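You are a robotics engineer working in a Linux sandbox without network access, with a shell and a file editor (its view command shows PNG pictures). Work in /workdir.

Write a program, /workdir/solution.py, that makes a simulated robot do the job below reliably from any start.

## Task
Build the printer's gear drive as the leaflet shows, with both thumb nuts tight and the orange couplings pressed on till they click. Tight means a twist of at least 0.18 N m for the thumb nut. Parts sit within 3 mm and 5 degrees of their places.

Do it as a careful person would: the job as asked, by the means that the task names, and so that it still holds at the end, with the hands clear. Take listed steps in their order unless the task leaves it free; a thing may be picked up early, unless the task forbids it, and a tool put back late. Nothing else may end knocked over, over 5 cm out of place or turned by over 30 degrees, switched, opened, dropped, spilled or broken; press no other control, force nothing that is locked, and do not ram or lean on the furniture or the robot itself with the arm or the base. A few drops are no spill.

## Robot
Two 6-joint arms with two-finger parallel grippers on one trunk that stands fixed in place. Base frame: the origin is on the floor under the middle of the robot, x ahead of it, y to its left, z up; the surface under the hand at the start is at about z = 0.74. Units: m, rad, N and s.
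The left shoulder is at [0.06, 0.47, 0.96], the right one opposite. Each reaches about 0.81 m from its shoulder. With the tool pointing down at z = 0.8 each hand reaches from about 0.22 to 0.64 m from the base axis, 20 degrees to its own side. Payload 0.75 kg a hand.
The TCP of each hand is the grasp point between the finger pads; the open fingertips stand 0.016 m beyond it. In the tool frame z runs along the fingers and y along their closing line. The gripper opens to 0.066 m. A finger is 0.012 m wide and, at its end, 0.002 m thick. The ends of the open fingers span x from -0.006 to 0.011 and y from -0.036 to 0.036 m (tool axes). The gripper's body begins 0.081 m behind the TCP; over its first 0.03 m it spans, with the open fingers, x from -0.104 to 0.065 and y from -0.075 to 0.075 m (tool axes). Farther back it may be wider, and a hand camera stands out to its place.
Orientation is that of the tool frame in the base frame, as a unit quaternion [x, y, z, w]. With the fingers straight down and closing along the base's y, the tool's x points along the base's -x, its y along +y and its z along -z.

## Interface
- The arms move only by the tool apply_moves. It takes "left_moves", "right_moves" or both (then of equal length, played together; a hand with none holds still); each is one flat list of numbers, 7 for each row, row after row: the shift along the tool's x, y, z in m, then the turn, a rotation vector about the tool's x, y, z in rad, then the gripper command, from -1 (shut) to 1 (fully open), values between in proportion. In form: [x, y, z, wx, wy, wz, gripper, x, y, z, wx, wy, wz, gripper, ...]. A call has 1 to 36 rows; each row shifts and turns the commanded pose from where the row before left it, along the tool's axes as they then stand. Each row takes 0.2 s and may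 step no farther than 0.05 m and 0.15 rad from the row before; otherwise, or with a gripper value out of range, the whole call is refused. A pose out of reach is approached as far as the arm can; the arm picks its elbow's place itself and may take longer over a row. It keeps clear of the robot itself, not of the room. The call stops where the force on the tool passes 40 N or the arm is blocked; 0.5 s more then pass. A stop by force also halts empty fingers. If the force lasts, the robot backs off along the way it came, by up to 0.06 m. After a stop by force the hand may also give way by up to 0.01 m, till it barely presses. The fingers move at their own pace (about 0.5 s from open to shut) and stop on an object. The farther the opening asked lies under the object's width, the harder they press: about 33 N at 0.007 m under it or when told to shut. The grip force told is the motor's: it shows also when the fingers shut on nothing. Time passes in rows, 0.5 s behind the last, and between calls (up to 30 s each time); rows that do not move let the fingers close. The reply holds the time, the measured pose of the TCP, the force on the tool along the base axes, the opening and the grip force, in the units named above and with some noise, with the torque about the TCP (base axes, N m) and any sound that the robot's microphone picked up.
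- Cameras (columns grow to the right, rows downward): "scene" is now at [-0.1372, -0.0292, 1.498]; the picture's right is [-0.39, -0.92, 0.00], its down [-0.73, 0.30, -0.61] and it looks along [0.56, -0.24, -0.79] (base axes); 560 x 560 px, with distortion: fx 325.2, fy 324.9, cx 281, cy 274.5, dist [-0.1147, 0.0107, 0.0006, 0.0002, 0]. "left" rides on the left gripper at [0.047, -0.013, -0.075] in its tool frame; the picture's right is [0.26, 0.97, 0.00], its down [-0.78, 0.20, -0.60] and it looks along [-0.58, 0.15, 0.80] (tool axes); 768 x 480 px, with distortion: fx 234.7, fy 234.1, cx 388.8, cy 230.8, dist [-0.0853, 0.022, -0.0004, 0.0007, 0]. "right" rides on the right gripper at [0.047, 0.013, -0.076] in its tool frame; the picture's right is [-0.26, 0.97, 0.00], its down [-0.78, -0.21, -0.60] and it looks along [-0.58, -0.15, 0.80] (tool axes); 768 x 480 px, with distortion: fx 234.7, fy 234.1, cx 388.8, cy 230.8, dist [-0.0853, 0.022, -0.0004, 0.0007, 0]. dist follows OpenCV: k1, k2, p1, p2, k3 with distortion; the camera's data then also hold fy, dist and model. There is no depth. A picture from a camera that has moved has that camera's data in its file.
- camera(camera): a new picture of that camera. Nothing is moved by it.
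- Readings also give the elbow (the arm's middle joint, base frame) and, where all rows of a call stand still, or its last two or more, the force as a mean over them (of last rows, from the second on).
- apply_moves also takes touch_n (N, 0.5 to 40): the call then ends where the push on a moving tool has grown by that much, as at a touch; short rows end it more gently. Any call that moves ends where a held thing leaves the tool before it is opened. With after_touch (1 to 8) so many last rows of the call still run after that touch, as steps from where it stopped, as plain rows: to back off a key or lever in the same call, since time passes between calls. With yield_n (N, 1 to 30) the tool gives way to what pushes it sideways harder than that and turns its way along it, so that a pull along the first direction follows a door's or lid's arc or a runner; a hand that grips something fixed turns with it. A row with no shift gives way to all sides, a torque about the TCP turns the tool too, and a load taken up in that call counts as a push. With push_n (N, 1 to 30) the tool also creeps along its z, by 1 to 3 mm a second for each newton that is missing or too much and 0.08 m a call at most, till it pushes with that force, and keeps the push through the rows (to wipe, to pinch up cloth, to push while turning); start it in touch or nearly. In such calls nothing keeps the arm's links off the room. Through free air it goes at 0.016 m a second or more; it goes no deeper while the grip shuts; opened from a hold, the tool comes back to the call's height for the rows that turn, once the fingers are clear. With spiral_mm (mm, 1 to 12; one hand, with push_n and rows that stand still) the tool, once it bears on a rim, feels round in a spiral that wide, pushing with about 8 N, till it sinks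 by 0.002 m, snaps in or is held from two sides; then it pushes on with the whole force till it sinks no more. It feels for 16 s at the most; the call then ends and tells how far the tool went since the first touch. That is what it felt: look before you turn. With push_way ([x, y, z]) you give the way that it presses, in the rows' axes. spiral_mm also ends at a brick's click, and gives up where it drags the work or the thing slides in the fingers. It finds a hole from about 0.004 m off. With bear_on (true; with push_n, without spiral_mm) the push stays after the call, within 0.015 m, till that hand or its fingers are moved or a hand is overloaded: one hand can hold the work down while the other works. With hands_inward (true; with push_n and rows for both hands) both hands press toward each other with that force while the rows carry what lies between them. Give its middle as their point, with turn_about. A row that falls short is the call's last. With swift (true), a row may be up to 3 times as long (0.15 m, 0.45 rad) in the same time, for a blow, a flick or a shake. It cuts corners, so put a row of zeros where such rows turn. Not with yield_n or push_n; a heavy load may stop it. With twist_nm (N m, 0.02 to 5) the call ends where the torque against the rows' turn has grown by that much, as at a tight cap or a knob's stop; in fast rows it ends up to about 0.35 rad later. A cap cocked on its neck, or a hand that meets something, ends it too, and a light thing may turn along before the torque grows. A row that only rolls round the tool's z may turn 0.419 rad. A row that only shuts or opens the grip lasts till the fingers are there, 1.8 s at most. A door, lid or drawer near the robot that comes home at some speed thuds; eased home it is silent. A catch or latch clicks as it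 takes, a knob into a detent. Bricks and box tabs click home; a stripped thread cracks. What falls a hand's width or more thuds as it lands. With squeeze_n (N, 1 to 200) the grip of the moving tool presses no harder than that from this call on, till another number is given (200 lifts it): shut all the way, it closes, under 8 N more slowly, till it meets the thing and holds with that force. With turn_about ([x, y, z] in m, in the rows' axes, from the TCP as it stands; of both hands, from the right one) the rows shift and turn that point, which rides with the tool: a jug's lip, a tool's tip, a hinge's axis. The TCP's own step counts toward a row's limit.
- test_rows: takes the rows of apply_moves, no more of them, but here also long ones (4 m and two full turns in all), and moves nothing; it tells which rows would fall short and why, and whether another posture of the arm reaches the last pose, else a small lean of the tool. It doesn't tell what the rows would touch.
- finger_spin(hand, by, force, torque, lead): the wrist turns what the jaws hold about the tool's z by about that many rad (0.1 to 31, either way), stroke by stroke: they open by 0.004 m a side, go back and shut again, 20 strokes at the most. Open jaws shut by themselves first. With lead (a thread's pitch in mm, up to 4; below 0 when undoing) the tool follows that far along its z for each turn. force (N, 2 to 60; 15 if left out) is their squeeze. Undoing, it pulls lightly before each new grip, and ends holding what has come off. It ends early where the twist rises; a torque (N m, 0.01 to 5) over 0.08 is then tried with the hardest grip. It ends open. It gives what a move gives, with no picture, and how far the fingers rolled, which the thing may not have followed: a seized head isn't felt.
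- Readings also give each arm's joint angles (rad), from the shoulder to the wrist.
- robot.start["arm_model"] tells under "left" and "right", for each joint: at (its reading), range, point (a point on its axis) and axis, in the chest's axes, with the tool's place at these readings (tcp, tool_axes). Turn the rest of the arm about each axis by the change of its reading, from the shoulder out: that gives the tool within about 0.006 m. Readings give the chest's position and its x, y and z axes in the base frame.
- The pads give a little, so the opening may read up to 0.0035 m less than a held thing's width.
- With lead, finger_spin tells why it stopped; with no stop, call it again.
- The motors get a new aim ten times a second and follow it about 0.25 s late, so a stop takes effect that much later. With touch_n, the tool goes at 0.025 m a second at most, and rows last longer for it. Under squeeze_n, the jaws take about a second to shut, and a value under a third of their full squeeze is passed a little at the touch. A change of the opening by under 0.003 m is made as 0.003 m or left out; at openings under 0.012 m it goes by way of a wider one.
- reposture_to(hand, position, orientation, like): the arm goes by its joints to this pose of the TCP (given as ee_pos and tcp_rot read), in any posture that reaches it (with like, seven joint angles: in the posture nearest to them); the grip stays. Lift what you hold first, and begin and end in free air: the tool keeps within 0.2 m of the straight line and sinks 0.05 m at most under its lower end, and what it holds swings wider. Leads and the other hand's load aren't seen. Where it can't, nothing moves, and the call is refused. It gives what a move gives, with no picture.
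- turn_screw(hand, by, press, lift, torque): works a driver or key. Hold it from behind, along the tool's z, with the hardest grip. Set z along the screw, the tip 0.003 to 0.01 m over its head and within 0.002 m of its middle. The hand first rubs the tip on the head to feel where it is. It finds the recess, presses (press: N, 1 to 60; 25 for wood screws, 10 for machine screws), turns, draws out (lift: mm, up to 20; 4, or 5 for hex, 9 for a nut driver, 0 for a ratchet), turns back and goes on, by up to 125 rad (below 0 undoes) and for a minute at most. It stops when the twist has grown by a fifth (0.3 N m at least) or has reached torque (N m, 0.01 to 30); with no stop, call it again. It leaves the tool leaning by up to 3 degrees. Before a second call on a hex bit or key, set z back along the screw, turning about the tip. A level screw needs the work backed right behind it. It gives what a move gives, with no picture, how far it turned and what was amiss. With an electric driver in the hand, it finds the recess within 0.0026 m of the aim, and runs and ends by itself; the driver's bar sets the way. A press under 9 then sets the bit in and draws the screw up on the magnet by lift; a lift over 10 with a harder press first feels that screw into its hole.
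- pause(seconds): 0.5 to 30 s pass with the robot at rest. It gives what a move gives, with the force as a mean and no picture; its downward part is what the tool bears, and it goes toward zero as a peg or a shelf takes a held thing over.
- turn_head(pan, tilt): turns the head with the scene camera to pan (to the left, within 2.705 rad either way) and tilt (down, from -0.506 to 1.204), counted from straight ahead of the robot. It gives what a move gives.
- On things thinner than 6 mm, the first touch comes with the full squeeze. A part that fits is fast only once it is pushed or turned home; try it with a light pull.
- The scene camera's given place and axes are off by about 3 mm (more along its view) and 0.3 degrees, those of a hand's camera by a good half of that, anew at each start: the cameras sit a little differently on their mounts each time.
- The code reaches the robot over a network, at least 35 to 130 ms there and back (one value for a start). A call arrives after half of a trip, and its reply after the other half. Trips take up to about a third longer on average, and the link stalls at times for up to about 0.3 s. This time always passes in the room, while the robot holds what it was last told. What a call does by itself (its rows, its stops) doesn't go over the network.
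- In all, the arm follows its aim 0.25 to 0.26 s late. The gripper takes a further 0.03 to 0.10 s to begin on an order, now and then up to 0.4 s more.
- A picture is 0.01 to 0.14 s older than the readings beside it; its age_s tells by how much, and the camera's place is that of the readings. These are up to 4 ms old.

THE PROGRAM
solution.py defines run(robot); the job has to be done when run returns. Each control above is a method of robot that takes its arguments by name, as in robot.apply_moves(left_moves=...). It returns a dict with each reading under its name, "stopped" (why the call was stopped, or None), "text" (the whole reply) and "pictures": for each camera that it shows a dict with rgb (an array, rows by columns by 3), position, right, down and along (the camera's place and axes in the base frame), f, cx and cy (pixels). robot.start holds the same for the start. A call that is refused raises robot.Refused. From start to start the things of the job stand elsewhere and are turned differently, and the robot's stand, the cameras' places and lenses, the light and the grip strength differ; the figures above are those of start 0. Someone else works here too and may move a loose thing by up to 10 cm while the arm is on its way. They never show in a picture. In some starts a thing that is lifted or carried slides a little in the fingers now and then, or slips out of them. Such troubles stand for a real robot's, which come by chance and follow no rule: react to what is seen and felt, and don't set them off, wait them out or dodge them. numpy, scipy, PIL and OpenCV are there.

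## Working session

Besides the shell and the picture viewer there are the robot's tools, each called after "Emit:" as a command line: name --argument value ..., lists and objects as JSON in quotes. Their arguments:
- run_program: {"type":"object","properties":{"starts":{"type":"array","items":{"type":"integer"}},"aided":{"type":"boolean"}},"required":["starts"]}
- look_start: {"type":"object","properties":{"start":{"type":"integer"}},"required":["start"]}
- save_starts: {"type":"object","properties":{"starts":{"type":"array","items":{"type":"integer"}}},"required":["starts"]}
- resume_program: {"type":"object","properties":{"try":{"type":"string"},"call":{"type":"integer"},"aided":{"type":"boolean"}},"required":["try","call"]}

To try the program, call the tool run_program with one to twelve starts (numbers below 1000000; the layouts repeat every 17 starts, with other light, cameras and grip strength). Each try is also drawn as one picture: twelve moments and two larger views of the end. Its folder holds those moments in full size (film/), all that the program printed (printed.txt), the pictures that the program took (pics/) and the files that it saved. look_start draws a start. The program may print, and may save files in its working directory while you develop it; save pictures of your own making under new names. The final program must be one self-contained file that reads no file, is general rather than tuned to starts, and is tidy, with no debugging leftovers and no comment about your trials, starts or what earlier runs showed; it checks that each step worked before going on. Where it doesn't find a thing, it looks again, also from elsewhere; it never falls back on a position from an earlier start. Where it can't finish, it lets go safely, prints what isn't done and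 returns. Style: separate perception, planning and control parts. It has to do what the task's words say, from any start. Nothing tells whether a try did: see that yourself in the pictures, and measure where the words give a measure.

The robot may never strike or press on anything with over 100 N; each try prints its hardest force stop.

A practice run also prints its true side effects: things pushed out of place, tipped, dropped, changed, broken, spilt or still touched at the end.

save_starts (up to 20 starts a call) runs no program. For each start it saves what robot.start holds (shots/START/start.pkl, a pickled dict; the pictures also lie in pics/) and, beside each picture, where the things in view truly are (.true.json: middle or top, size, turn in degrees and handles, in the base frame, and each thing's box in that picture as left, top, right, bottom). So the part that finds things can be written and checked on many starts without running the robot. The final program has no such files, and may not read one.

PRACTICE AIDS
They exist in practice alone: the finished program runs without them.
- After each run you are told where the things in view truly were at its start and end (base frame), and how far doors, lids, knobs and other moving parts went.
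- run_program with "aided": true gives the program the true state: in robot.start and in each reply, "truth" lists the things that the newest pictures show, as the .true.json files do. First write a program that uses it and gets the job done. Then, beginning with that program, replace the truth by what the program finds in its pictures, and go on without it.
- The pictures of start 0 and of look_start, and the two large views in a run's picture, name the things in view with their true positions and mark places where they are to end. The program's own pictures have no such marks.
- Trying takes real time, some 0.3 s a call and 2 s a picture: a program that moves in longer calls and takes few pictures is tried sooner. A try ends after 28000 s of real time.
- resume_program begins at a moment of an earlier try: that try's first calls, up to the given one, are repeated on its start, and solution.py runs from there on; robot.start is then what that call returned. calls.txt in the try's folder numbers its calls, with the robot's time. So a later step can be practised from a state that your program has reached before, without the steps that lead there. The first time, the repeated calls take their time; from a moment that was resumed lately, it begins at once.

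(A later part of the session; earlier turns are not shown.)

```bash
cd /workdir; ls; ls src w runs; wc -l src/* w/*.py; cat w/e5.py; cat runs/010_start0/out.txt | tail -40
```

```text
pics
runs
shots
solution.py
src
start0
w
runs:
002_start0
003_start0
003_start11
004_start0
004_start11
005_start0
005_start11
006_start0
006_start11
007_start0
008_start0
009_start0
009_start17
010_start0
010_start17

src:
10_head.py
20_geometry.py
30_model.py
40_view.py
45_calibration.py
50_parts.py
70_arm.py

w:
003_start0.fit
003_start0.png
003_start11.fit
003_start11.png
006.pkl
__pycache__
a.png
an1.py
an2.py
b.png
base.py
build.py
cal1.py
cal2.py
dev.py
e1.py
e2.py
e3.py
e4.py
e5.py
exlib.py
fing.py
fing2.py
fing3.py
geo1.py
leaf.png
lib.py
m0.png
m1.png
m2.png
mont.py
off.py
plot.py
t1.py
t2.py
truths.pkl
    21 src/10_head.py
   132 src/20_geometry.py
   101 src/30_model.py
   228 src/40_view.py
    47 src/45_calibration.py
    69 src/50_parts.py
   124 src/70_arm.py
    30 w/an1.py
    24 w/an2.py
    79 w/base.py
     7 w/build.py
    23 w/cal1.py
    43 w/cal2.py
    75 w/dev.py
    22 w/e1.py
    21 w/e2.py
    20 w/e3.py
    33 w/e4.py
    19 w/e5.py
    34 w/exlib.py
    27 w/fing.py
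    42 w/fing2.py
    33 w/fing3.py
    43 w/geo1.py
   734 w/lib.py
    15 w/mont.py
    51 w/off.py
    13 w/plot.py
    19 w/t1.py
    24 w/t2.py
  2153 total
K=np.array([43,265,227,10.4,37,10.4])
def run(robot):
    a=Arm(robot,'right'); plate=devcal(robot,a); yaw=15
    held=dpick(a,SPACER,(.329,-.068),30); seat=SPACER_SEATS[0]; plate=dengage(a,plate,seat,held,yaw)
    for z in(.026,.017,.008,.001):
        a.move(dtarget(plate,seat,held,yaw,z),step=.003); print('down',rel(a,plate,seat,held))
    a.set_opening(.024); a.move(raised(a.pose,.05)); a.look()
    seat=COUPLING_SEATS[1]; held=dpick(a,COUPLING,(.416,-.111),30); plate=dengage(a,plate,seat,held,yaw,.005,.001); a.look()
    for f in range(7):
        J=a.chain.forward(a.joints)[1]; p=(a.pose@held)[:3,3]-a.pose[:3,3]; F=np.array([0,0,-3.5]); jsend(a,J.T@np.r_[F,np.cross(p,F)]/K,2)
        print('  push',f,rel(a,plate,seat,held),tail(a))
        if a.reading['stopped'] or 'click' in a.reading['text']: break
    dplate(a,plate); a._lose_aim(); a.move(a.pose)
    a.set_opening(.032); a.move(raised(a.pose,.05)); a.look()
    held=dpick(a,NUT,(.244,-.285),30,0); seat=NUT_SEATS[0]; plate=dengage(a,plate,seat,held,yaw,.004,.0005); a.look()
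    for k in range(3):
        r=a._take(robot.finger_spin(hand='right',by=31,lead=1.0,torque=.25)); a._lose_aim(); print('spin',rel(a,plate,seat,held),r['stopped'],tail(a)); dplate(a,plate)
        if r['stopped']: break
    a.grip=.2; a.move(raised(a.pose,.05)); a.look(); a.move(tool_at(.40,-.25,.86,15,25)); a.look()
pick brass spacer 65 72 [-1.12  0.53 -0.  ]
 at [-0.05  0.19  0.23 -0.65 -0.4   0.88] [ 8.8 14.3 -7.6]
 shut 0.0126 32.4 [ 7.2 11.2 -1.2] [-0.55 -0.97 -0.35 -0.63 -0.66  2.31]
 sil 29 30 [ 3.83 -0.22 29.57]
 bore 17 18 [ 3.57 -0.24 29.57]
 lifted 17 18 [ 3.57 -0.26 29.57] 0.0126
  plate 294 317 [-0.2  -0.74 -0.82 -1.15 -2.04  0.48]
 engage [-0.55  0.38 45.7 ] [-0.12  0.55 34.32 -0.01  0.07] [1.8 2.7 3.9]
down [-0.2   0.38 25.68 -0.06  0.18]
down [ 0.06  0.42 17.62 -0.08  0.01]
down [-0.07  0.06  8.68  0.29 -0.26]
down [ 0.19 -0.35  1.1  -0.04  0.14]
pick orange coupling 52 62 [-0.61  0.04 -0.  ]
 at [-0.04  0.29  0.65 -0.31  1.41 -0.52] [ 8.9  7.6 -6.5]
 shut 0.0187 32.7 [2.1 2.8 0. ] [ 1.29 -0.03  0.39  1.34  7.23 -4.61]
 sil 25 28 [ 2.92 -0.3  18.94]
  plate 196 206 [ 0.41  1.34  0.68  0.52  3.15 -1.39]
 engage [-0.01  0.55 47.34] [-0.15  3.2  42.42  0.02 -0.66] [-0.3  0.2 13. ]
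  plate 190 203 [-0.11 -0.07  0.11  0.5  -0.09  0.58]
 engage [-0.05  0.28 43.74] [-0.1  -0.21 41.19 -0.19 -0.02] [-3.1 -0.8  7.3]
  plate 187 203 [-0.08 -0.02 -0.   -1.38  0.33 -0.01]
 engage [ 0.04  0.04 45.13] [ 0.21 -0.13 39.77  0.07  0.05] [-0.2 -0.4 11.9]
  push 0 [ 0.21 -0.11 38.07  0.06  0.03] clock: 67.7 | right_wrist_force: [-1.7, 0.5, 12.2] | right_wrist_torque: [-0.04, 0.42, -0.04] | right_width: 0.0187 | right_grip_force: 33.1 | right_elbow: [0.2369, -0.4161, 1.204] | chest position: [-0.0002, 0.0, 0.9601] | chest axes: [[1.0, 0.0, 0.0002], [0.0, 1.0, -0.0001], [-0.0002, 0.0001, 1.0]] | head pan, tilt: [-0.396, 0.913]
  push 1 [ 0.46 -0.28 37.27  0.09  0.05] clock: 68.7 | right_wrist_force: [1.1, -0.5, 15.6] | right_wrist_torque: [-0.2, 0.34, 0.06] | right_width: 0.0187 | right_grip_force: 33.1 | right_elbow: [0.2369, -0.4161, 1.204] | chest position: [-0.0002, 0.0, 0.9601] | chest axes: [[1.0, 0.0, 0.0003], [0.0, 1.0, -0.0001], [-0.0003, 0.0001, 1.0]] | head pan, tilt: [-0.396, 0.913]
  push 2 [ 0.29 -0.09 36.61  0.21 -0.01] clock: 69.7 | right_wrist_force: [-1.0, -1.5, 17.5] | right_wrist_torque: [-0.11, 0.24, 0.04] | right_width: 0.0187 | right_grip_force: 32.3 | right_elbow: [0.2369, -0.4161, 1.204] | chest position: [-0.0002, 0.0001, 0.9601] | chest axes: [[1.0, 0.0, 0.0002], [0.0, 1.0, -0.0002], [-0.0002, 0.0002, 1.0]] | head pan, tilt: [-0.396, 0.913]
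  push 3 [ 0.25 -0.09 36.28  0.54  0.03] clock: 70.6 | right_wrist_force: [-1.0, -0.4, 18.4] | right_wrist_torque: [0.05, -0.17, -0.01] | right_width: 0.0187 | right_grip_force: 32.4 | right_elbow: [0.237, -0.417, 1.2031] | chest position: [-0.0002, 0.0001, 0.9601] | chest axes: [[1.0, 0.0, 0.0002], [0.0, 1.0, -0.0002], [-0.0002, 0.0002, 1.0]] | head pan, tilt: [-0.396, 0.913]
  push 4 [ 0.05 -0.23 31.01  0.61  0.03] clock: 71.6 | right_wrist_force: [4.3, 1.1, 11.4] | right_wrist_torque: [0.14, -0.3, 0.02] | right_width: 0.0187 | right_grip_force: 33.3 | right_elbow: [0.24, -0.416, 1.2021] | chest position: [0.0, 0.0001, 0.9601] | chest axes: [[1.0, 0.0, 0.0], [0.0, 1.0, -0.0002], [0.0, 0.0002, 1.0]] | head pan, tilt: [-0.396, 0.913] | heard: snap
  push 5 [ 0.07 -0.16 30.9   0.6   0.11] clock: 72.6 | right_wrist_force: [6.8, 1.9, 16.5] | right_wrist_torque: [-0.07, 0.12, -0.03] | right_width: 0.0187 | right_grip_force: 33.3 | right_elbow: [0.24, -0.4161, 1.201] | chest position: [0.0, 0.0001, 0.9601] | chest axes: [[1.0, 0.0, 0.0], [0.0, 1.0, -0.0002], [0.0, 0.0002, 1.0]] | head pan, tilt: [-0.396, 0.913]
  push 6 [ 0.09 -0.27 30.73  0.74  0.15] clock: 73.5 | right_wrist_force: [4.1, -0.5, 18.7] | right_wrist_torque: [0.19, -0.19, -0.05] | right_width: 0.0187 | right_grip_force: 33.2 | right_elbow: [0.24, -0.4161, 1.201] | chest position: [-0.0001, 0.0001, 0.9601] | chest axes: [[1.0, 0.0, 0.0001], [0.0, 1.0, -0.0002], [-0.0001, 0.0002, 1.0]] | head pan, tilt: [-0.396, 0.913]
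  plate 166 171 [-0.13  0.17  0.05 -7.18 -0.77 -0.7 ]
pick thumb nut 48 68 [-1.05  1.2   0.  ]
 at [-0.14  0.16 -0.38  0.34 -3.79  6.19] [0.5 0.8 3.3]
 shut 0.0248 33.8 [-0.6  0.1  1.9] [ 0.07  0.03 -0.31  1.59 -2.36  6.11]
 sil 21 35 [ 0.21  0.2  19.48]
 bore 24 24 [ 0.15 -0.06 19.48]
 lifted 24 24 [ 0.18 -0.05 19.48] 0.0248
  plate 260 298 [-0.25 -1.23 -0.66  0.55 -3.2   0.28]
 engage [ 0.32 -0.59 44.31] [ 0.03 -0.7  39.46 -0.08  0.23] [ 1.7  1.3 11.4]
spin [-0.68  0.23 40.57  0.44  0.18] the arm has no room for the strokes clock: 149.9 | right_wrist_force: [0.0, -0.3, 0.3] | right_wrist_torque: [0.14, -0.18, 0.09] | right_width: 0.0252 | right_grip_force: 13.1 | right_elbow: [0.237, -0.33, 1.1659] | chest position: [0.0, -0.0001, 0.9601] | chest axes: [[1.0, 0.0, 0.0], [0.0, 1.0, 0.0], [0.0, 0.0, 1.0]] | head pan, tilt: [-0.396, 0.913] | fingers rolled: 5.341 | strokes: 8 | stopped: the arm has no room for the strokes
  plate 204 205 [0.5  0.67 0.11 3.64 3.17 3.18]
```

```bash
cd /workdir; cat src/10_head.py src/20_geometry.py src/30_model.py
```

```text
"""Assembles the printer's gear drive as its leaflet shows.

The file has five parts: geometry helpers, the models of the work and the hand,
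perception, planning and control. The job itself, step by step, is at the end.
"""
from copy import copy
from dataclasses import dataclass, field

import cv2
import numpy as np
from scipy.ndimage import map_coordinates
from scipy.optimize import least_squares
from scipy.spatial.transform import Rotation

MM = 0.001
DEG = np.pi / 180
UP = np.array([0.0, 0.0, 1.0])


class Trouble(Exception):
    """A step did not work out; the message says what was seen or felt."""
# =============================================================================
# Geometry: poses are 4 x 4 matrices, twists are [shift, rotation vector]
# =============================================================================

def unit(vector):
    return vector / np.linalg.norm(vector, axis=-1, keepdims=True)


def wrap(angle):
    return (angle + np.pi) % (2 * np.pi) - np.pi


def rotation(rotvec):
    return cv2.Rodrigues(np.array(rotvec, float))[0]


def make_pose(position=(0, 0, 0), axes=None):
    pose = np.eye(4)
    pose[:3, 3] = position
    if axes is not None:
        pose[:3, :3] = axes
    return pose


def nearest_rotation(matrix):
    u, _, vt = np.linalg.svd(np.array(matrix, float))
    return u @ vt


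def level_pose(x, y, z, yaw=0.0):
    return make_pose((x, y, z), rotation(UP * yaw))


def yaw_of(pose):
    return np.arctan2(pose[1, 0], pose[0, 0])


def from_twist(twist):
    return make_pose(twist[:3], rotation(twist[3:]))


def to_twist(pose):
    return np.r_[pose[:3, 3], Rotation.from_matrix(pose[:3, :3]).as_rotvec()]


def inverse(pose):
    return make_pose(-pose[:3, :3].T @ pose[:3, 3], pose[:3, :3].T)


def transform(pose, points):
    return np.asarray(points, float) @ pose[:3, :3].T + pose[:3, 3]


def shifted(pose, shift):
    return make_pose(pose[:3, 3] + shift, pose[:3, :3])


def raised(pose, height):
    return shifted(pose, UP * height)


def at_height(pose, z):
    return raised(pose, z - pose[2, 3])


def turn_about(point, rotvec):
    axes = rotation(rotvec)
    return make_pose(point - axes @ point, axes)


def turn_between(source, target):
    """The shortest rotation vector that takes one unit vector to another."""
    normal = np.cross(source, target)
    size = np.linalg.norm(normal)
    return normal if size < 1e-9 else normal / size * np.arctan2(size, source @ target)


def blend(start, end, share):
    turn = to_twist(inverse(start) @ end)[3:]
    return make_pose(start[:3, 3] + share * (end[:3, 3] - start[:3, 3]),
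                     start[:3, :3] @ rotation(share * turn))


def circle(count):
    angles = np.arange(count) * 2 * np.pi / count
    return np.c_[np.cos(angles), np.sin(angles), np.zeros(count)]


def box_corners(xs, ys, zs):
    return np.array([(x, y, z) for x in xs for y in ys for z in zs], float)


class Chain:
    """The kinematics of one arm, from the model that the robot tells."""

    JOINTS = [0, 1, 3, 4, 5, 6]

    def __init__(self, model, chest):
        self.rest = np.array(model["at"])[self.JOINTS]
        self.limits = np.array(model["range"])[self.JOINTS]
        self.axes = unit(np.array(model["axis"])[self.JOINTS]) @ chest[:3, :3].T
        self.points = transform(chest, np.array(model["point"])[self.JOINTS])
        self.tool = chest @ make_pose(model["tcp"], nearest_rotation(np.transpose(model["tool_axes"])))
        self.shoulder = self.points[1]
        self.span = np.linalg.norm(self.points[[2, 4]] - self.points[[1, 2]], axis=1).sum()
        self.hand_length = np.linalg.norm(self.tool[:3, 3] - self.points[4])

    def forward(self, joints):
        """The tool's pose, and its Jacobian in base axes."""
        pose, axes, points = np.eye(4), [], []
        for axis, point, angle in zip(self.axes, self.points, joints - self.rest):
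            axes.append(pose[:3, :3] @ axis)
            points.append(transform(pose, point))
            pose = pose @ turn_about(point, axis * angle)
        pose = pose @ self.tool
        return pose, np.hstack([np.cross(axes, pose[:3, 3] - points), axes]).T

    def pose(self, joints):
        return self.forward(joints)[0]

    def solve(self, target, joints):
        """The joint angles near the given ones that reach the target, or come nearest to it."""
        joints = np.array(joints, float)
        for _ in range(40):
            pose, jacobian = self.forward(joints)
            miss = np.r_[target[:3, 3] - pose[:3, 3],
                         Rotation.from_matrix(target[:3, :3] @ pose[:3, :3].T).as_rotvec()]
            if np.abs(miss).max() < 1e-5:
                break
            step = np.linalg.solve(jacobian.T @ jacobian + 1e-5 * np.eye(6), jacobian.T @ miss)
            joints += step / max(1.0, np.abs(step).max() / 0.3)
        return joints
# =============================================================================
# Models: the hand, and the drive as the leaflet shows it
# =============================================================================

TABLE_Z = 0.74
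FULL_OPENING = 0.066
FINGERTIP_Z = 15.6 * MM

# The finger's edge as the hand's camera sees it: down its front, along its end and up its back.
# The y of these points counts outward from the finger's pad.
FINGER_EDGE = np.array([(15.85, 18.86, -22), (9.02, 0.2, 15.57), (-0.79, -0.27, 14.44), (-12.66, 3.06, -18)]) * MM
FINGER_PIECES = [piece * MM for piece in (
    np.vstack([box_corners((-1, 9), (0, 0.3), (15.6,)), box_corners((-20, 18.4), (3.5, 26.4), (-38,))]),
    np.array([(18.6 + 9.6 * x, y, -51.3 + 9.6 * z) for x, z, _ in circle(8) for y in (10, 26)]),
    np.vstack([box_corners((-20, 15), (4, 24), (-38,)), box_corners((-24, 22), (7, 24), (-62,))]),
    box_corners((-24, 22), (7, 25), (-62, -78)))]

# The plate's frame: the middle of its top face, x along it, y to the back.
PLATE_Z = TABLE_Z + 34 * MM
PLATE_HALF = np.array([130, 55]) * MM
PINION = np.array([-95, -25, 10]) * MM
PIN_RADIUS = 3 * MM
BORE_RADIUS = 3.3 * MM


@dataclass(frozen=True)
class Kind:
    """A kind of round part. Its frame is the middle of its foot."""
    name: str
    steps: tuple  # (radius, top) of each cylinder, from the foot up, in mm
    tint: tuple  # red and blue against green, and brightness, as logarithms relative to the mat
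    tip_height: float  # where the fingertips take it, in mm above its foot
    has_bore: bool = True

    @property
    def stack(self):
        tops = [top for _, top in self.steps]
        return [(radius * MM, low * MM, top * MM) for (radius, top), low in zip(self.steps, [0] + tops)]

    @property
    def radius(self):
        return self.steps[0][0] * MM

    @property
    def height(self):
        return self.steps[-1][1] * MM

    @property
    def grip_width(self):
        return 2 * self.steps[-1][0] * MM


SPACER = Kind("brass spacer", ((7, 30),), (0.26, -0.53, -0.38), 14)
BLUE = Kind("blue gear", ((13.7, 17), (6.5, 27)), (0.0, 0.39, -0.53), 18.5)
RED = Kind("red gear", ((26.6, 8), (12.7, 17), (6.5, 27)), (0.86, -0.05, -0.43), 18.5)
WHITE = Kind("white gear", ((28.6, 8), (11.7, 17), (6.5, 27)), (0.27, -0.03, 0.40), 18.5)
YELLOW = Kind("yellow gear", ((15.6, 8), (6.5, 18)), (0.38, -0.52, 0.17), 9.5)
GREEN = Kind("green gear", ((22.6, 8), (6.5, 18)), (-0.13, -0.23, 0.0), 9.5)
BLACK = Kind("black gear", ((24.6, 8), (6.5, 18)), (0.27, 0.02, -0.80), 9.5)
NUT = Kind("thumb nut", ((13, 14),), (0.26, 0.01, -0.44), 4)
COUPLING = Kind("orange coupling", ((10, 15),), (0.67, -0.53, -0.09), 4, has_bore=False)
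KINDS = (SPACER, BLUE, RED, WHITE, YELLOW, GREEN, BLACK, NUT, COUPLING)


@dataclass(frozen=True)
class Seat:
    """Where a part belongs, in mm in the plate's frame: on a pin, with its foot at a height."""
    name: str
    kind: Kind
    place: tuple
    foot: float
    pin_top: float

    @property
    def pose(self):
        return make_pose(np.r_[self.place, self.foot] * MM)


STUDS = ((-113, 13), (113, -13))
DRUM_SHAFT, FUSER_SHAFT = (-37.36, -12.22), (69.15, -11.11)
SPACER_SEATS = [Seat("spacer at the pinion's end", SPACER, STUDS[0], 0, 41),
                Seat("spacer at the other end", SPACER, STUDS[1], 0, 41)]
LOWER_SEATS = [Seat("blue gear", BLUE, (10.65, 1.6), 1.5, 34),
               Seat("red gear", RED, (47.3, 14.94), 1.5, 34),
               Seat("white gear", WHITE, (-70.25, -0.25), 1.5, 34)]
UPPER_SEATS = [Seat("middle yellow gear", YELLOW, (-12.29, 17.66), 10.5, 34),
               Seat("outer yellow gear", YELLOW, (87.65, 20.93), 10.5, 34),
               Seat("green gear", GREEN, FUSER_SHAFT, 10.5, 42),
               Seat("black gear", BLACK, DRUM_SHAFT, 10.5, 42)]
NUT_SEATS = [Seat("thumb nut at the pinion's end", NUT, STUDS[0], 32, 41),
             Seat("thumb nut at the other end", NUT, STUDS[1], 32, 41)]
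COUPLING_SEATS = [Seat("coupling of the black gear", COUPLING, DRUM_SHAFT, 33, 42),
                  Seat("coupling of the green gear", COUPLING, FUSER_SHAFT, 33, 42)]
PINNED_SEATS = SPACER_SEATS + LOWER_SEATS + UPPER_SEATS

# The cover's frame: the middle of its top face, with the plate's axes.
COVER_HALF = np.array([126, 28]) * MM
COVER_THICKNESS = 2 * MM
COVER_SEAT = make_pose((0, 0, 32 * MM))
FLANGE_HALF_LENGTH, FLANGE_HEIGHT = 80 * MM, 9 * MM
COVER_LABEL = np.array([16, -18, 0]) * MM
```

```bash
cd /workdir; cat src/40_view.py src/45_calibration.py src/50_parts.py
```

```text
# =============================================================================
# Perception: pictures, edges and the fitting of models to them
# =============================================================================

EDGE_NOISE = 0.7


class View:
    """A picture of a hand's camera. Its pose is that of the camera in the room."""

    _ray_maps = {}

    def __init__(self, picture):
        self.rgb = np.ascontiguousarray(picture["rgb"])
        self.focal = np.array([picture["f"], picture.get("fy", picture["f"])])
        self.centre = np.array([picture["cx"], picture["cy"]])
        self.distortion = np.array(picture.get("dist", np.zeros(5)), float)
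        axes = nearest_rotation(np.transpose([picture["right"], picture["down"], picture["along"]]))
        self.read_pose = make_pose(picture["position"], axes)
        self.pose = self.read_pose
        self.tool = None
        self.joints = None
        self.smooth = cv2.GaussianBlur(self.rgb.astype(np.float32), (0, 0), 0.7)
        self.hidden = np.zeros(self.rgb.shape[:2], bool)

    def project(self, points):
        """The pixels of points that are given in the camera's frame."""
        depth = np.maximum(points[..., 2:], np.linalg.norm(points[..., :2], axis=-1, keepdims=True) / 2.4)
        x, y = np.moveaxis(points[..., :2] / np.maximum(depth, 1e-6), -1, 0)
        k1, k2, p1, p2, k3 = self.distortion
        r2 = x * x + y * y
        radial = 1 + r2 * (k1 + r2 * (k2 + r2 * k3))
        bent = np.stack([x * radial + 2 * p1 * x * y + p2 * (r2 + 2 * x * x),
                         y * radial + p1 * (r2 + 2 * y * y) + 2 * p2 * x * y], axis=-1)
        return bent * self.focal + self.centre

    def pixels_of(self, points):
        """The pixels of points that are given in the room's frame."""
        return self.project(transform(inverse(self.pose), points))

    def rays(self, pixels):
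        matrix = np.array([[self.focal[0], 0, self.centre[0]], [0, self.focal[1], self.centre[1]], [0, 0, 1]])
        flat = cv2.undistortPointsIter(np.asarray(pixels, float).reshape(-1, 1, 2), matrix, self.distortion,
                                       None, None, (cv2.TERM_CRITERIA_COUNT, 30, 0))[:, 0]
        return np.c_[flat, np.ones(len(flat))]

    def on_level(self, pixels, z):
        """Where the pixels' rays meet the level plane at that height."""
        rays = self.rays(pixels) @ self.pose[:3, :3].T
        reach = (z - self.pose[2, 3]) / np.minimum(rays[:, 2], -1e-3)
        return self.pose[:3, 3] + rays * reach[:, None]

    @staticmethod
    def sample(image, pixels, outside=np.nan):
        where = [pixels[..., 1], pixels[..., 0]]
        if image.ndim == 2:
            return map_coordinates(image, where, order=1, cval=outside)
        return np.stack([map_coordinates(image[..., k], where, order=1, cval=outside)
                         for k in range(image.shape[2])], axis=-1)

    def blocked(self, pixels, mask=None):
        """Which of the pixels lie outside the picture, behind the fingers or under the mask."""
        mask = self.hidden if mask is None else self.hidden | mask
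        column, row = np.moveaxis(np.rint(pixels).astype(int), -1, 0)
        inside = (column >= 1) & (column < mask.shape[1] - 1) & (row >= 1) & (row < mask.shape[0] - 1)
        return ~inside | mask[np.where(inside, row, 0), np.where(inside, column, 0)]

    def silhouette(self, solids, margin=0):
        """The mask of convex solids, each given by its corners in the camera's frame."""
        mask = np.zeros(self.hidden.shape, np.uint8)
        for corners in solids:
            if corners[:, 2].max() <= 0:
                continue
            if len(corners) <= 16:
                corners = ((corners[:, None] + corners[None]) / 2).reshape(-1, 3)
            outline = cv2.convexHull(np.rint(self.project(corners) * 8).astype(np.int32))
            cv2.fillConvexPoly(mask, outline, 1, shift=3)
        if margin:
            mask = cv2.dilate(mask, cv2.getStructuringElement(cv2.MORPH_ELLIPSE, (2 * margin + 1,) * 2))
        return mask > 0


def finger_points(points, side, opening):
    """Points of one finger in the tool's frame."""
    return np.c_[points[:, 0], side * (opening / 2 + points[:, 1]), points[:, 2]]


def finger_solids(opening):
    return [finger_points(piece, side, opening) for side in (-1, 1) for piece in FINGER_PIECES]


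def image_normals(view, points, tangents, outward):
    """The pixels of outline points, and the outward normals of the outline there."""
    pixels = view.project(points)
    along = view.project(points + 1e-4 * tangents) - pixels
    normals = unit(np.c_[along[:, 1], -along[:, 0]] + 1e-12)
    sense = np.sign(((view.project(points + 1e-4 * outward) - pixels) * normals).sum(axis=1))
    return pixels, normals * sense[:, None]


def find_steps(view, image, pixels, normals, reach, least, mask=None):
    """Finds along each normal where the image falls, or its colour changes, most steeply.

    Gives the offsets and which of them are valid."""
    offsets = np.arange(-reach - 1.5, reach + 1.51, 0.5)
    probes = pixels[:, None] + offsets[None, :, None] * normals[:, None]
    profiles = view.sample(image, probes)
    profiles[view.blocked(probes, mask)] = np.nan
    fall = profiles[:, :-4] - profiles[:, 4:]
    fall = np.nan_to_num(fall if image.ndim == 2 else np.linalg.norm(fall, axis=2), nan=-1.0)
    best = np.clip(fall.argmax(axis=1), 1, fall.shape[1] - 2)
    before, peak, after = (fall[np.arange(len(best)), best + k] for k in (-1, 0, 1))
    valid = (peak > least) & (peak >= before) & (peak >= after) & (before > 0) & (after > 0)
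    fraction = 0.25 * (before - after) / np.minimum(before - 2 * peak + after, -1e-6)
    return offsets[best + 2] + np.where(valid, fraction, 0), valid


@dataclass
class Fit:
    """A model's pose in the camera's frame, and how well the picture bears it out."""
    pose: np.ndarray
    information: np.ndarray
    inliers: int
    expected: int

    @property
    def support(self):
        return self.inliers / max(self.expected, 1)


def solve_pose(view, pose, points, targets, normals, prior, prior_information, tolerance, swell):
    """Moves the pose till the model's points lie on the found edges. Twists count in the model's frame.

    All edges may lie outward or inward alike, by about the swell in pixels."""
    information, misses, common = np.zeros((6, 6)), np.zeros(len(points)), 0.0
    for turn in range(6):
        seen = transform(pose, points)
        pixels = view.project(seen)
        misses = ((pixels - targets) * normals).sum(axis=1)
        slopes = np.stack([((view.project(seen + 1e-5 * axis) - pixels) * normals).sum(axis=1) / 1e-5
                           for axis in pose[:3, :3].T], axis=1)
        jacobian = np.hstack([slopes, np.cross(points, slopes)])
        scale = tolerance * (2 if turn < 2 and swell else 1)
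        weights = 1 / (1 + ((misses - common) / scale) ** 2) ** 2 / EDGE_NOISE ** 2
        shares = weights * swell ** 2 / (weights.sum() * swell ** 2 + 1)
        common = shares @ misses
        misses = misses - common
        information = jacobian.T @ (weights[:, None] * (jacobian - shares @ jacobian))
        pull = jacobian.T @ (weights * misses) + prior_information @ to_twist(inverse(prior) @ pose)
        pose = pose @ from_twist(-np.linalg.solve(information + prior_information, pull))
    return pose, information, misses


def fit_outline(view, image, outline, guess, prior_information, reaches, least, mask=None, swell=0.0, prior=None):
    """Fits a model to the places where the image falls off outward, from coarse to fine.

    outline(pose) gives the model's edge points with their tangents and outward directions."""
    prior = guess if prior is None else prior
    fit = Fit(guess, np.zeros((6, 6)), 0, 0)
    for reach in reaches:
        points, tangents, outward = outline(fit.pose)
        axes = fit.pose[:3, :3].T
        pixels, normals = image_normals(view, transform(fit.pose, points), tangents @ axes, outward @ axes)
        in_sight = ~view.blocked(pixels, mask)
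        if in_sight.sum() < 6:
            return Fit(fit.pose, np.zeros((6, 6)), 0, int(in_sight.sum()))
        points, pixels, normals = points[in_sight], pixels[in_sight], normals[in_sight]
        offsets, valid = find_steps(view, image, pixels, normals, reach, least, mask)
        targets = pixels + offsets[:, None] * normals
        pose, information, misses = solve_pose(view, fit.pose, points[valid], targets[valid], normals[valid],
                                               prior, prior_information, max(0.8, reach / 2), swell)
        fit = Fit(pose, information, int((np.abs(misses) < 0.9).sum()), len(points))
    return fit


def spread_information(shift, turn):
    """The information matrix of independent errors of these sizes, each a number or one for each axis."""
    return np.diag(1 / np.r_[np.broadcast_to(shift, 3), np.broadcast_to(turn, 3)] ** 2)


def locate_fingers(views, mount, opening):
    """The camera's true pose in the tool's frame, from the fingers' edges in pictures of the open hand."""
    view = copy(views[0])
    view.hidden = np.zeros_like(view.hidden)
    grey = np.median([np.log(v.smooth.mean(axis=2) + 8) for v in views], axis=0)
    shares = np.linspace(0.1, 0.85, 12)[:, None]
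    points, tangents, outward = [], [], []
    for side in (-1, 1):
        corners = finger_points(FINGER_EDGE, side, opening)
        for start, end in zip(corners, corners[1:]):
            points.append(start + shares * (end - start))
            tangents.append(np.tile(unit(end - start), (len(shares), 1)))
            outward.append(unit(points[-1] - corners.mean(axis=0)))
    edge = [np.vstack(rows) for rows in (points, tangents, outward)]
    tool = inverse(mount)
    pixels, normals = image_normals(view, transform(tool, edge[0]), *(rows @ tool[:3, :3].T for rows in edge[1:]))

    def contrast(shift):
        moved = view.project(transform(tool, edge[0] + shift))
        step = view.sample(grey, moved + 2 * normals) - view.sample(grey, moved - 2 * normals)
        return np.clip(step, -0.5, 0.5).sum()

    steps = np.arange(-6, 6.1, 1.0) * MM
    guess = tool @ make_pose(max(box_corners(steps, steps, steps[::3]), key=contrast))
    fit = fit_outline(view, -grey, lambda pose: edge, guess, spread_information(3 * MM, 1e-5), (3, 2, 2), 0.08,
                      prior=tool)
    return inverse(fit.pose), fit.support


def rectangle_outline(half, z=0.0, step=2 * MM):
    points, outward = [], []
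    for axis in (0, 1):
        for side in (-1, 1):
            for place in np.arange(step - half[1 - axis], half[1 - axis] - step / 2, step):
                point, normal = np.array([place, place, z]), np.zeros(3)
                point[axis], normal[axis] = side * half[axis], side
                points.append(point)
                outward.append(normal)
    return np.array(points), np.cross(UP, outward), np.array(outward)


PLATE_OUTLINE = rectangle_outline(PLATE_HALF)


def fit_plate(view, guess, prior_information, reaches, mask=None):
    """The plate's pose in the camera's frame. Its bare metal stands out from the mat by its red."""
    return fit_outline(view, view.smooth[..., 0], lambda pose: PLATE_OUTLINE, guess, prior_information,
                       reaches, 6, mask)
class Calibration:
    """How an arm truly stands, against its readings: an offset for each joint, and the camera's mount."""

    JOINT_SPREAD = np.array([1.2, 0.5, 0.7, 3.0, 3.0, 1.5]) * DEG
    MOUNT_SPREAD = 0.15 * DEG
    REPEATABILITY = np.diag(np.r_[[0.5 * MM] * 3, [0.12 * DEG] * 3] ** 2)

    def __init__(self, chain, mount):
        self.chain = chain
        self.told_mount = mount
        self.finger_mount = mount
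        self.mount = mount
        self.offsets = np.zeros(6)
        self.spread = self.JOINT_SPREAD
        self.sightings = []

    def tool_pose(self, joints):
        return self.chain.pose(joints + self.offsets)

    def place(self, view):
        view.tool = self.tool_pose(view.joints)
        view.pose = view.tool @ self.mount

    def _turned_mount(self, turn):
        """The mount, turned about the fingertips so that they keep their place in the picture."""
        return turn_about(UP * FINGERTIP_Z, turn) @ self.finger_mount

    def learn(self, view, fit, plate, plate_spread):
        """Takes one more sighting of the plate into account, and gives the plate's best pose."""
        covariance = np.linalg.inv(fit.information + spread_information(0.1, 1.0)) + self.REPEATABILITY
        self.sightings.append((view.joints, fit.pose, np.linalg.cholesky(np.linalg.inv(covariance)).T))
        spread = np.r_[self.JOINT_SPREAD, [self.MOUNT_SPREAD] * 3, plate_spread]

        def unpack(values):
            values = values * spread
            return values[:6], self._turned_mount(values[6:9]), plate @ level_pose(*values[9:11], 0, values[11])

        def misses(values):
            offsets, mount, place = unpack(values)
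            rows = [whiten @ to_twist(inverse(self.chain.pose(joints + offsets) @ mount @ seen) @ place)
                    for joints, seen, whiten in self.sightings]
            return np.r_[np.ravel(rows), values]

        result = least_squares(misses, np.r_[self.offsets / self.JOINT_SPREAD, np.zeros(6)], max_nfev=8)
        self.offsets, self.mount, place = unpack(result.x)
        self.spread = (np.sqrt(np.diag(np.linalg.inv(result.jac.T @ result.jac))) * spread)[:6]
        return place
def mat_tint(view):
    """For each pixel: red and blue against green, and brightness, as logarithms relative to the mat."""
    pixels = view.smooth[::4, ::4][~view.hidden[::4, ::4]]
    red, green, blue = pixels.T
    teal = (red < 0.92 * green) & (red > 0.55 * green) & (blue > 0.75 * green) & (blue < 1.2 * green) & (green > 45)
    mat = np.median(pixels[teal], axis=0) if teal.sum() > 200 else np.array([100.0, 130.0, 120.0])
    usual = np.array([75.0, 112.0, 105.0], np.float32)
    change = np.log(view.smooth * (usual / mat).astype(np.float32) + 10) - np.log(usual + 10)
    return np.dstack([change[..., 0] - change[..., 1], change[..., 2] - change[..., 1], change[..., 1]])


def off_mat(tint):
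    """From 0 for a pixel of the mat, in light or shade, to 1 for one that surely is something else."""
    return np.clip(np.hypot(tint[..., 0], tint[..., 1]) / 0.2 - 0.15, 0, 1)


def behind_stack(stack, eye, points):
    """Which of the sight lines from the eye through the points meet one of the cylinders."""
    rays = points - eye
    met = np.zeros(len(points), bool)
    for radius, low, top in stack:
        first, last = (eye[:2] + rays[:, :2] * ((z - eye[2]) / rays[:, 2])[:, None] for z in (top, low))
        run = last - first
        share = np.clip(-(first * run).sum(axis=1) / ((run * run).sum(axis=1) + 1e-12), 0, 1)
        met |= np.linalg.norm(first + share[:, None] * run, axis=1) < radius
    return met


def stack_outline(stack, pose):
    """The outline of stacked cylinders against their background, seen from the camera's origin."""
    eye = inverse(pose)[:3, 3]
    points, tangents, outward = [], [], []
    for radius, low, top in stack:
        ring = circle(int(24 + radius / MM * 2))
        for z in (low, top):
            points.append(ring * radius + UP * z)
            tangents.append(np.cross(UP, ring))
            outward.append(ring)
        if np.hypot(*eye[:2]) > radius:
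            for side in (-1, 1):
                angle = np.arctan2(eye[1], eye[0]) + side * np.arccos(radius / np.hypot(*eye[:2]))
                heights = np.arange(low + MM, top, 2 * MM)[:, None]
                outward.append(np.tile([np.cos(angle), np.sin(angle), 0], (len(heights), 1)))
                points.append(outward[-1] * radius + UP * heights)
                tangents.append(np.tile(UP, (len(heights), 1)))
    points, tangents, outward = (np.vstack(rows) for rows in (points, tangents, outward))
    free = ~behind_stack(stack, eye, points + 0.1 * MM * outward)
    return points[free], tangents[free], outward[free]


def bore_outline(kind):
    ring = circle(24)
    return ring * BORE_RADIUS + UP * kind.height, np.cross(UP, ring), -ring


STANDING = spread_information([30 * MM, 30 * MM, 0.01 * MM], 1e-4)


def fit_silhouette(view, kind, guess, prior_information, reaches, mask=None):
    def outline(pose):
        return stack_outline(kind.stack, pose)

    rough = fit_outline(view, off_mat(mat_tint(view)), outline, guess, prior_information, reaches, 0.2, mask, 1.0)
    return fit_outline(view, view.smooth, outline, rough.pose, prior_information, (2, 2), 8, mask, 0.5, guess)


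def fit_bore(view, kind, guess, prior_information, reaches):
    return fit_outline(view, view.smooth.sum(axis=2), lambda pose: bore_outline(kind), guess, prior_information,
                       reaches, 12, swell=1.0)
```

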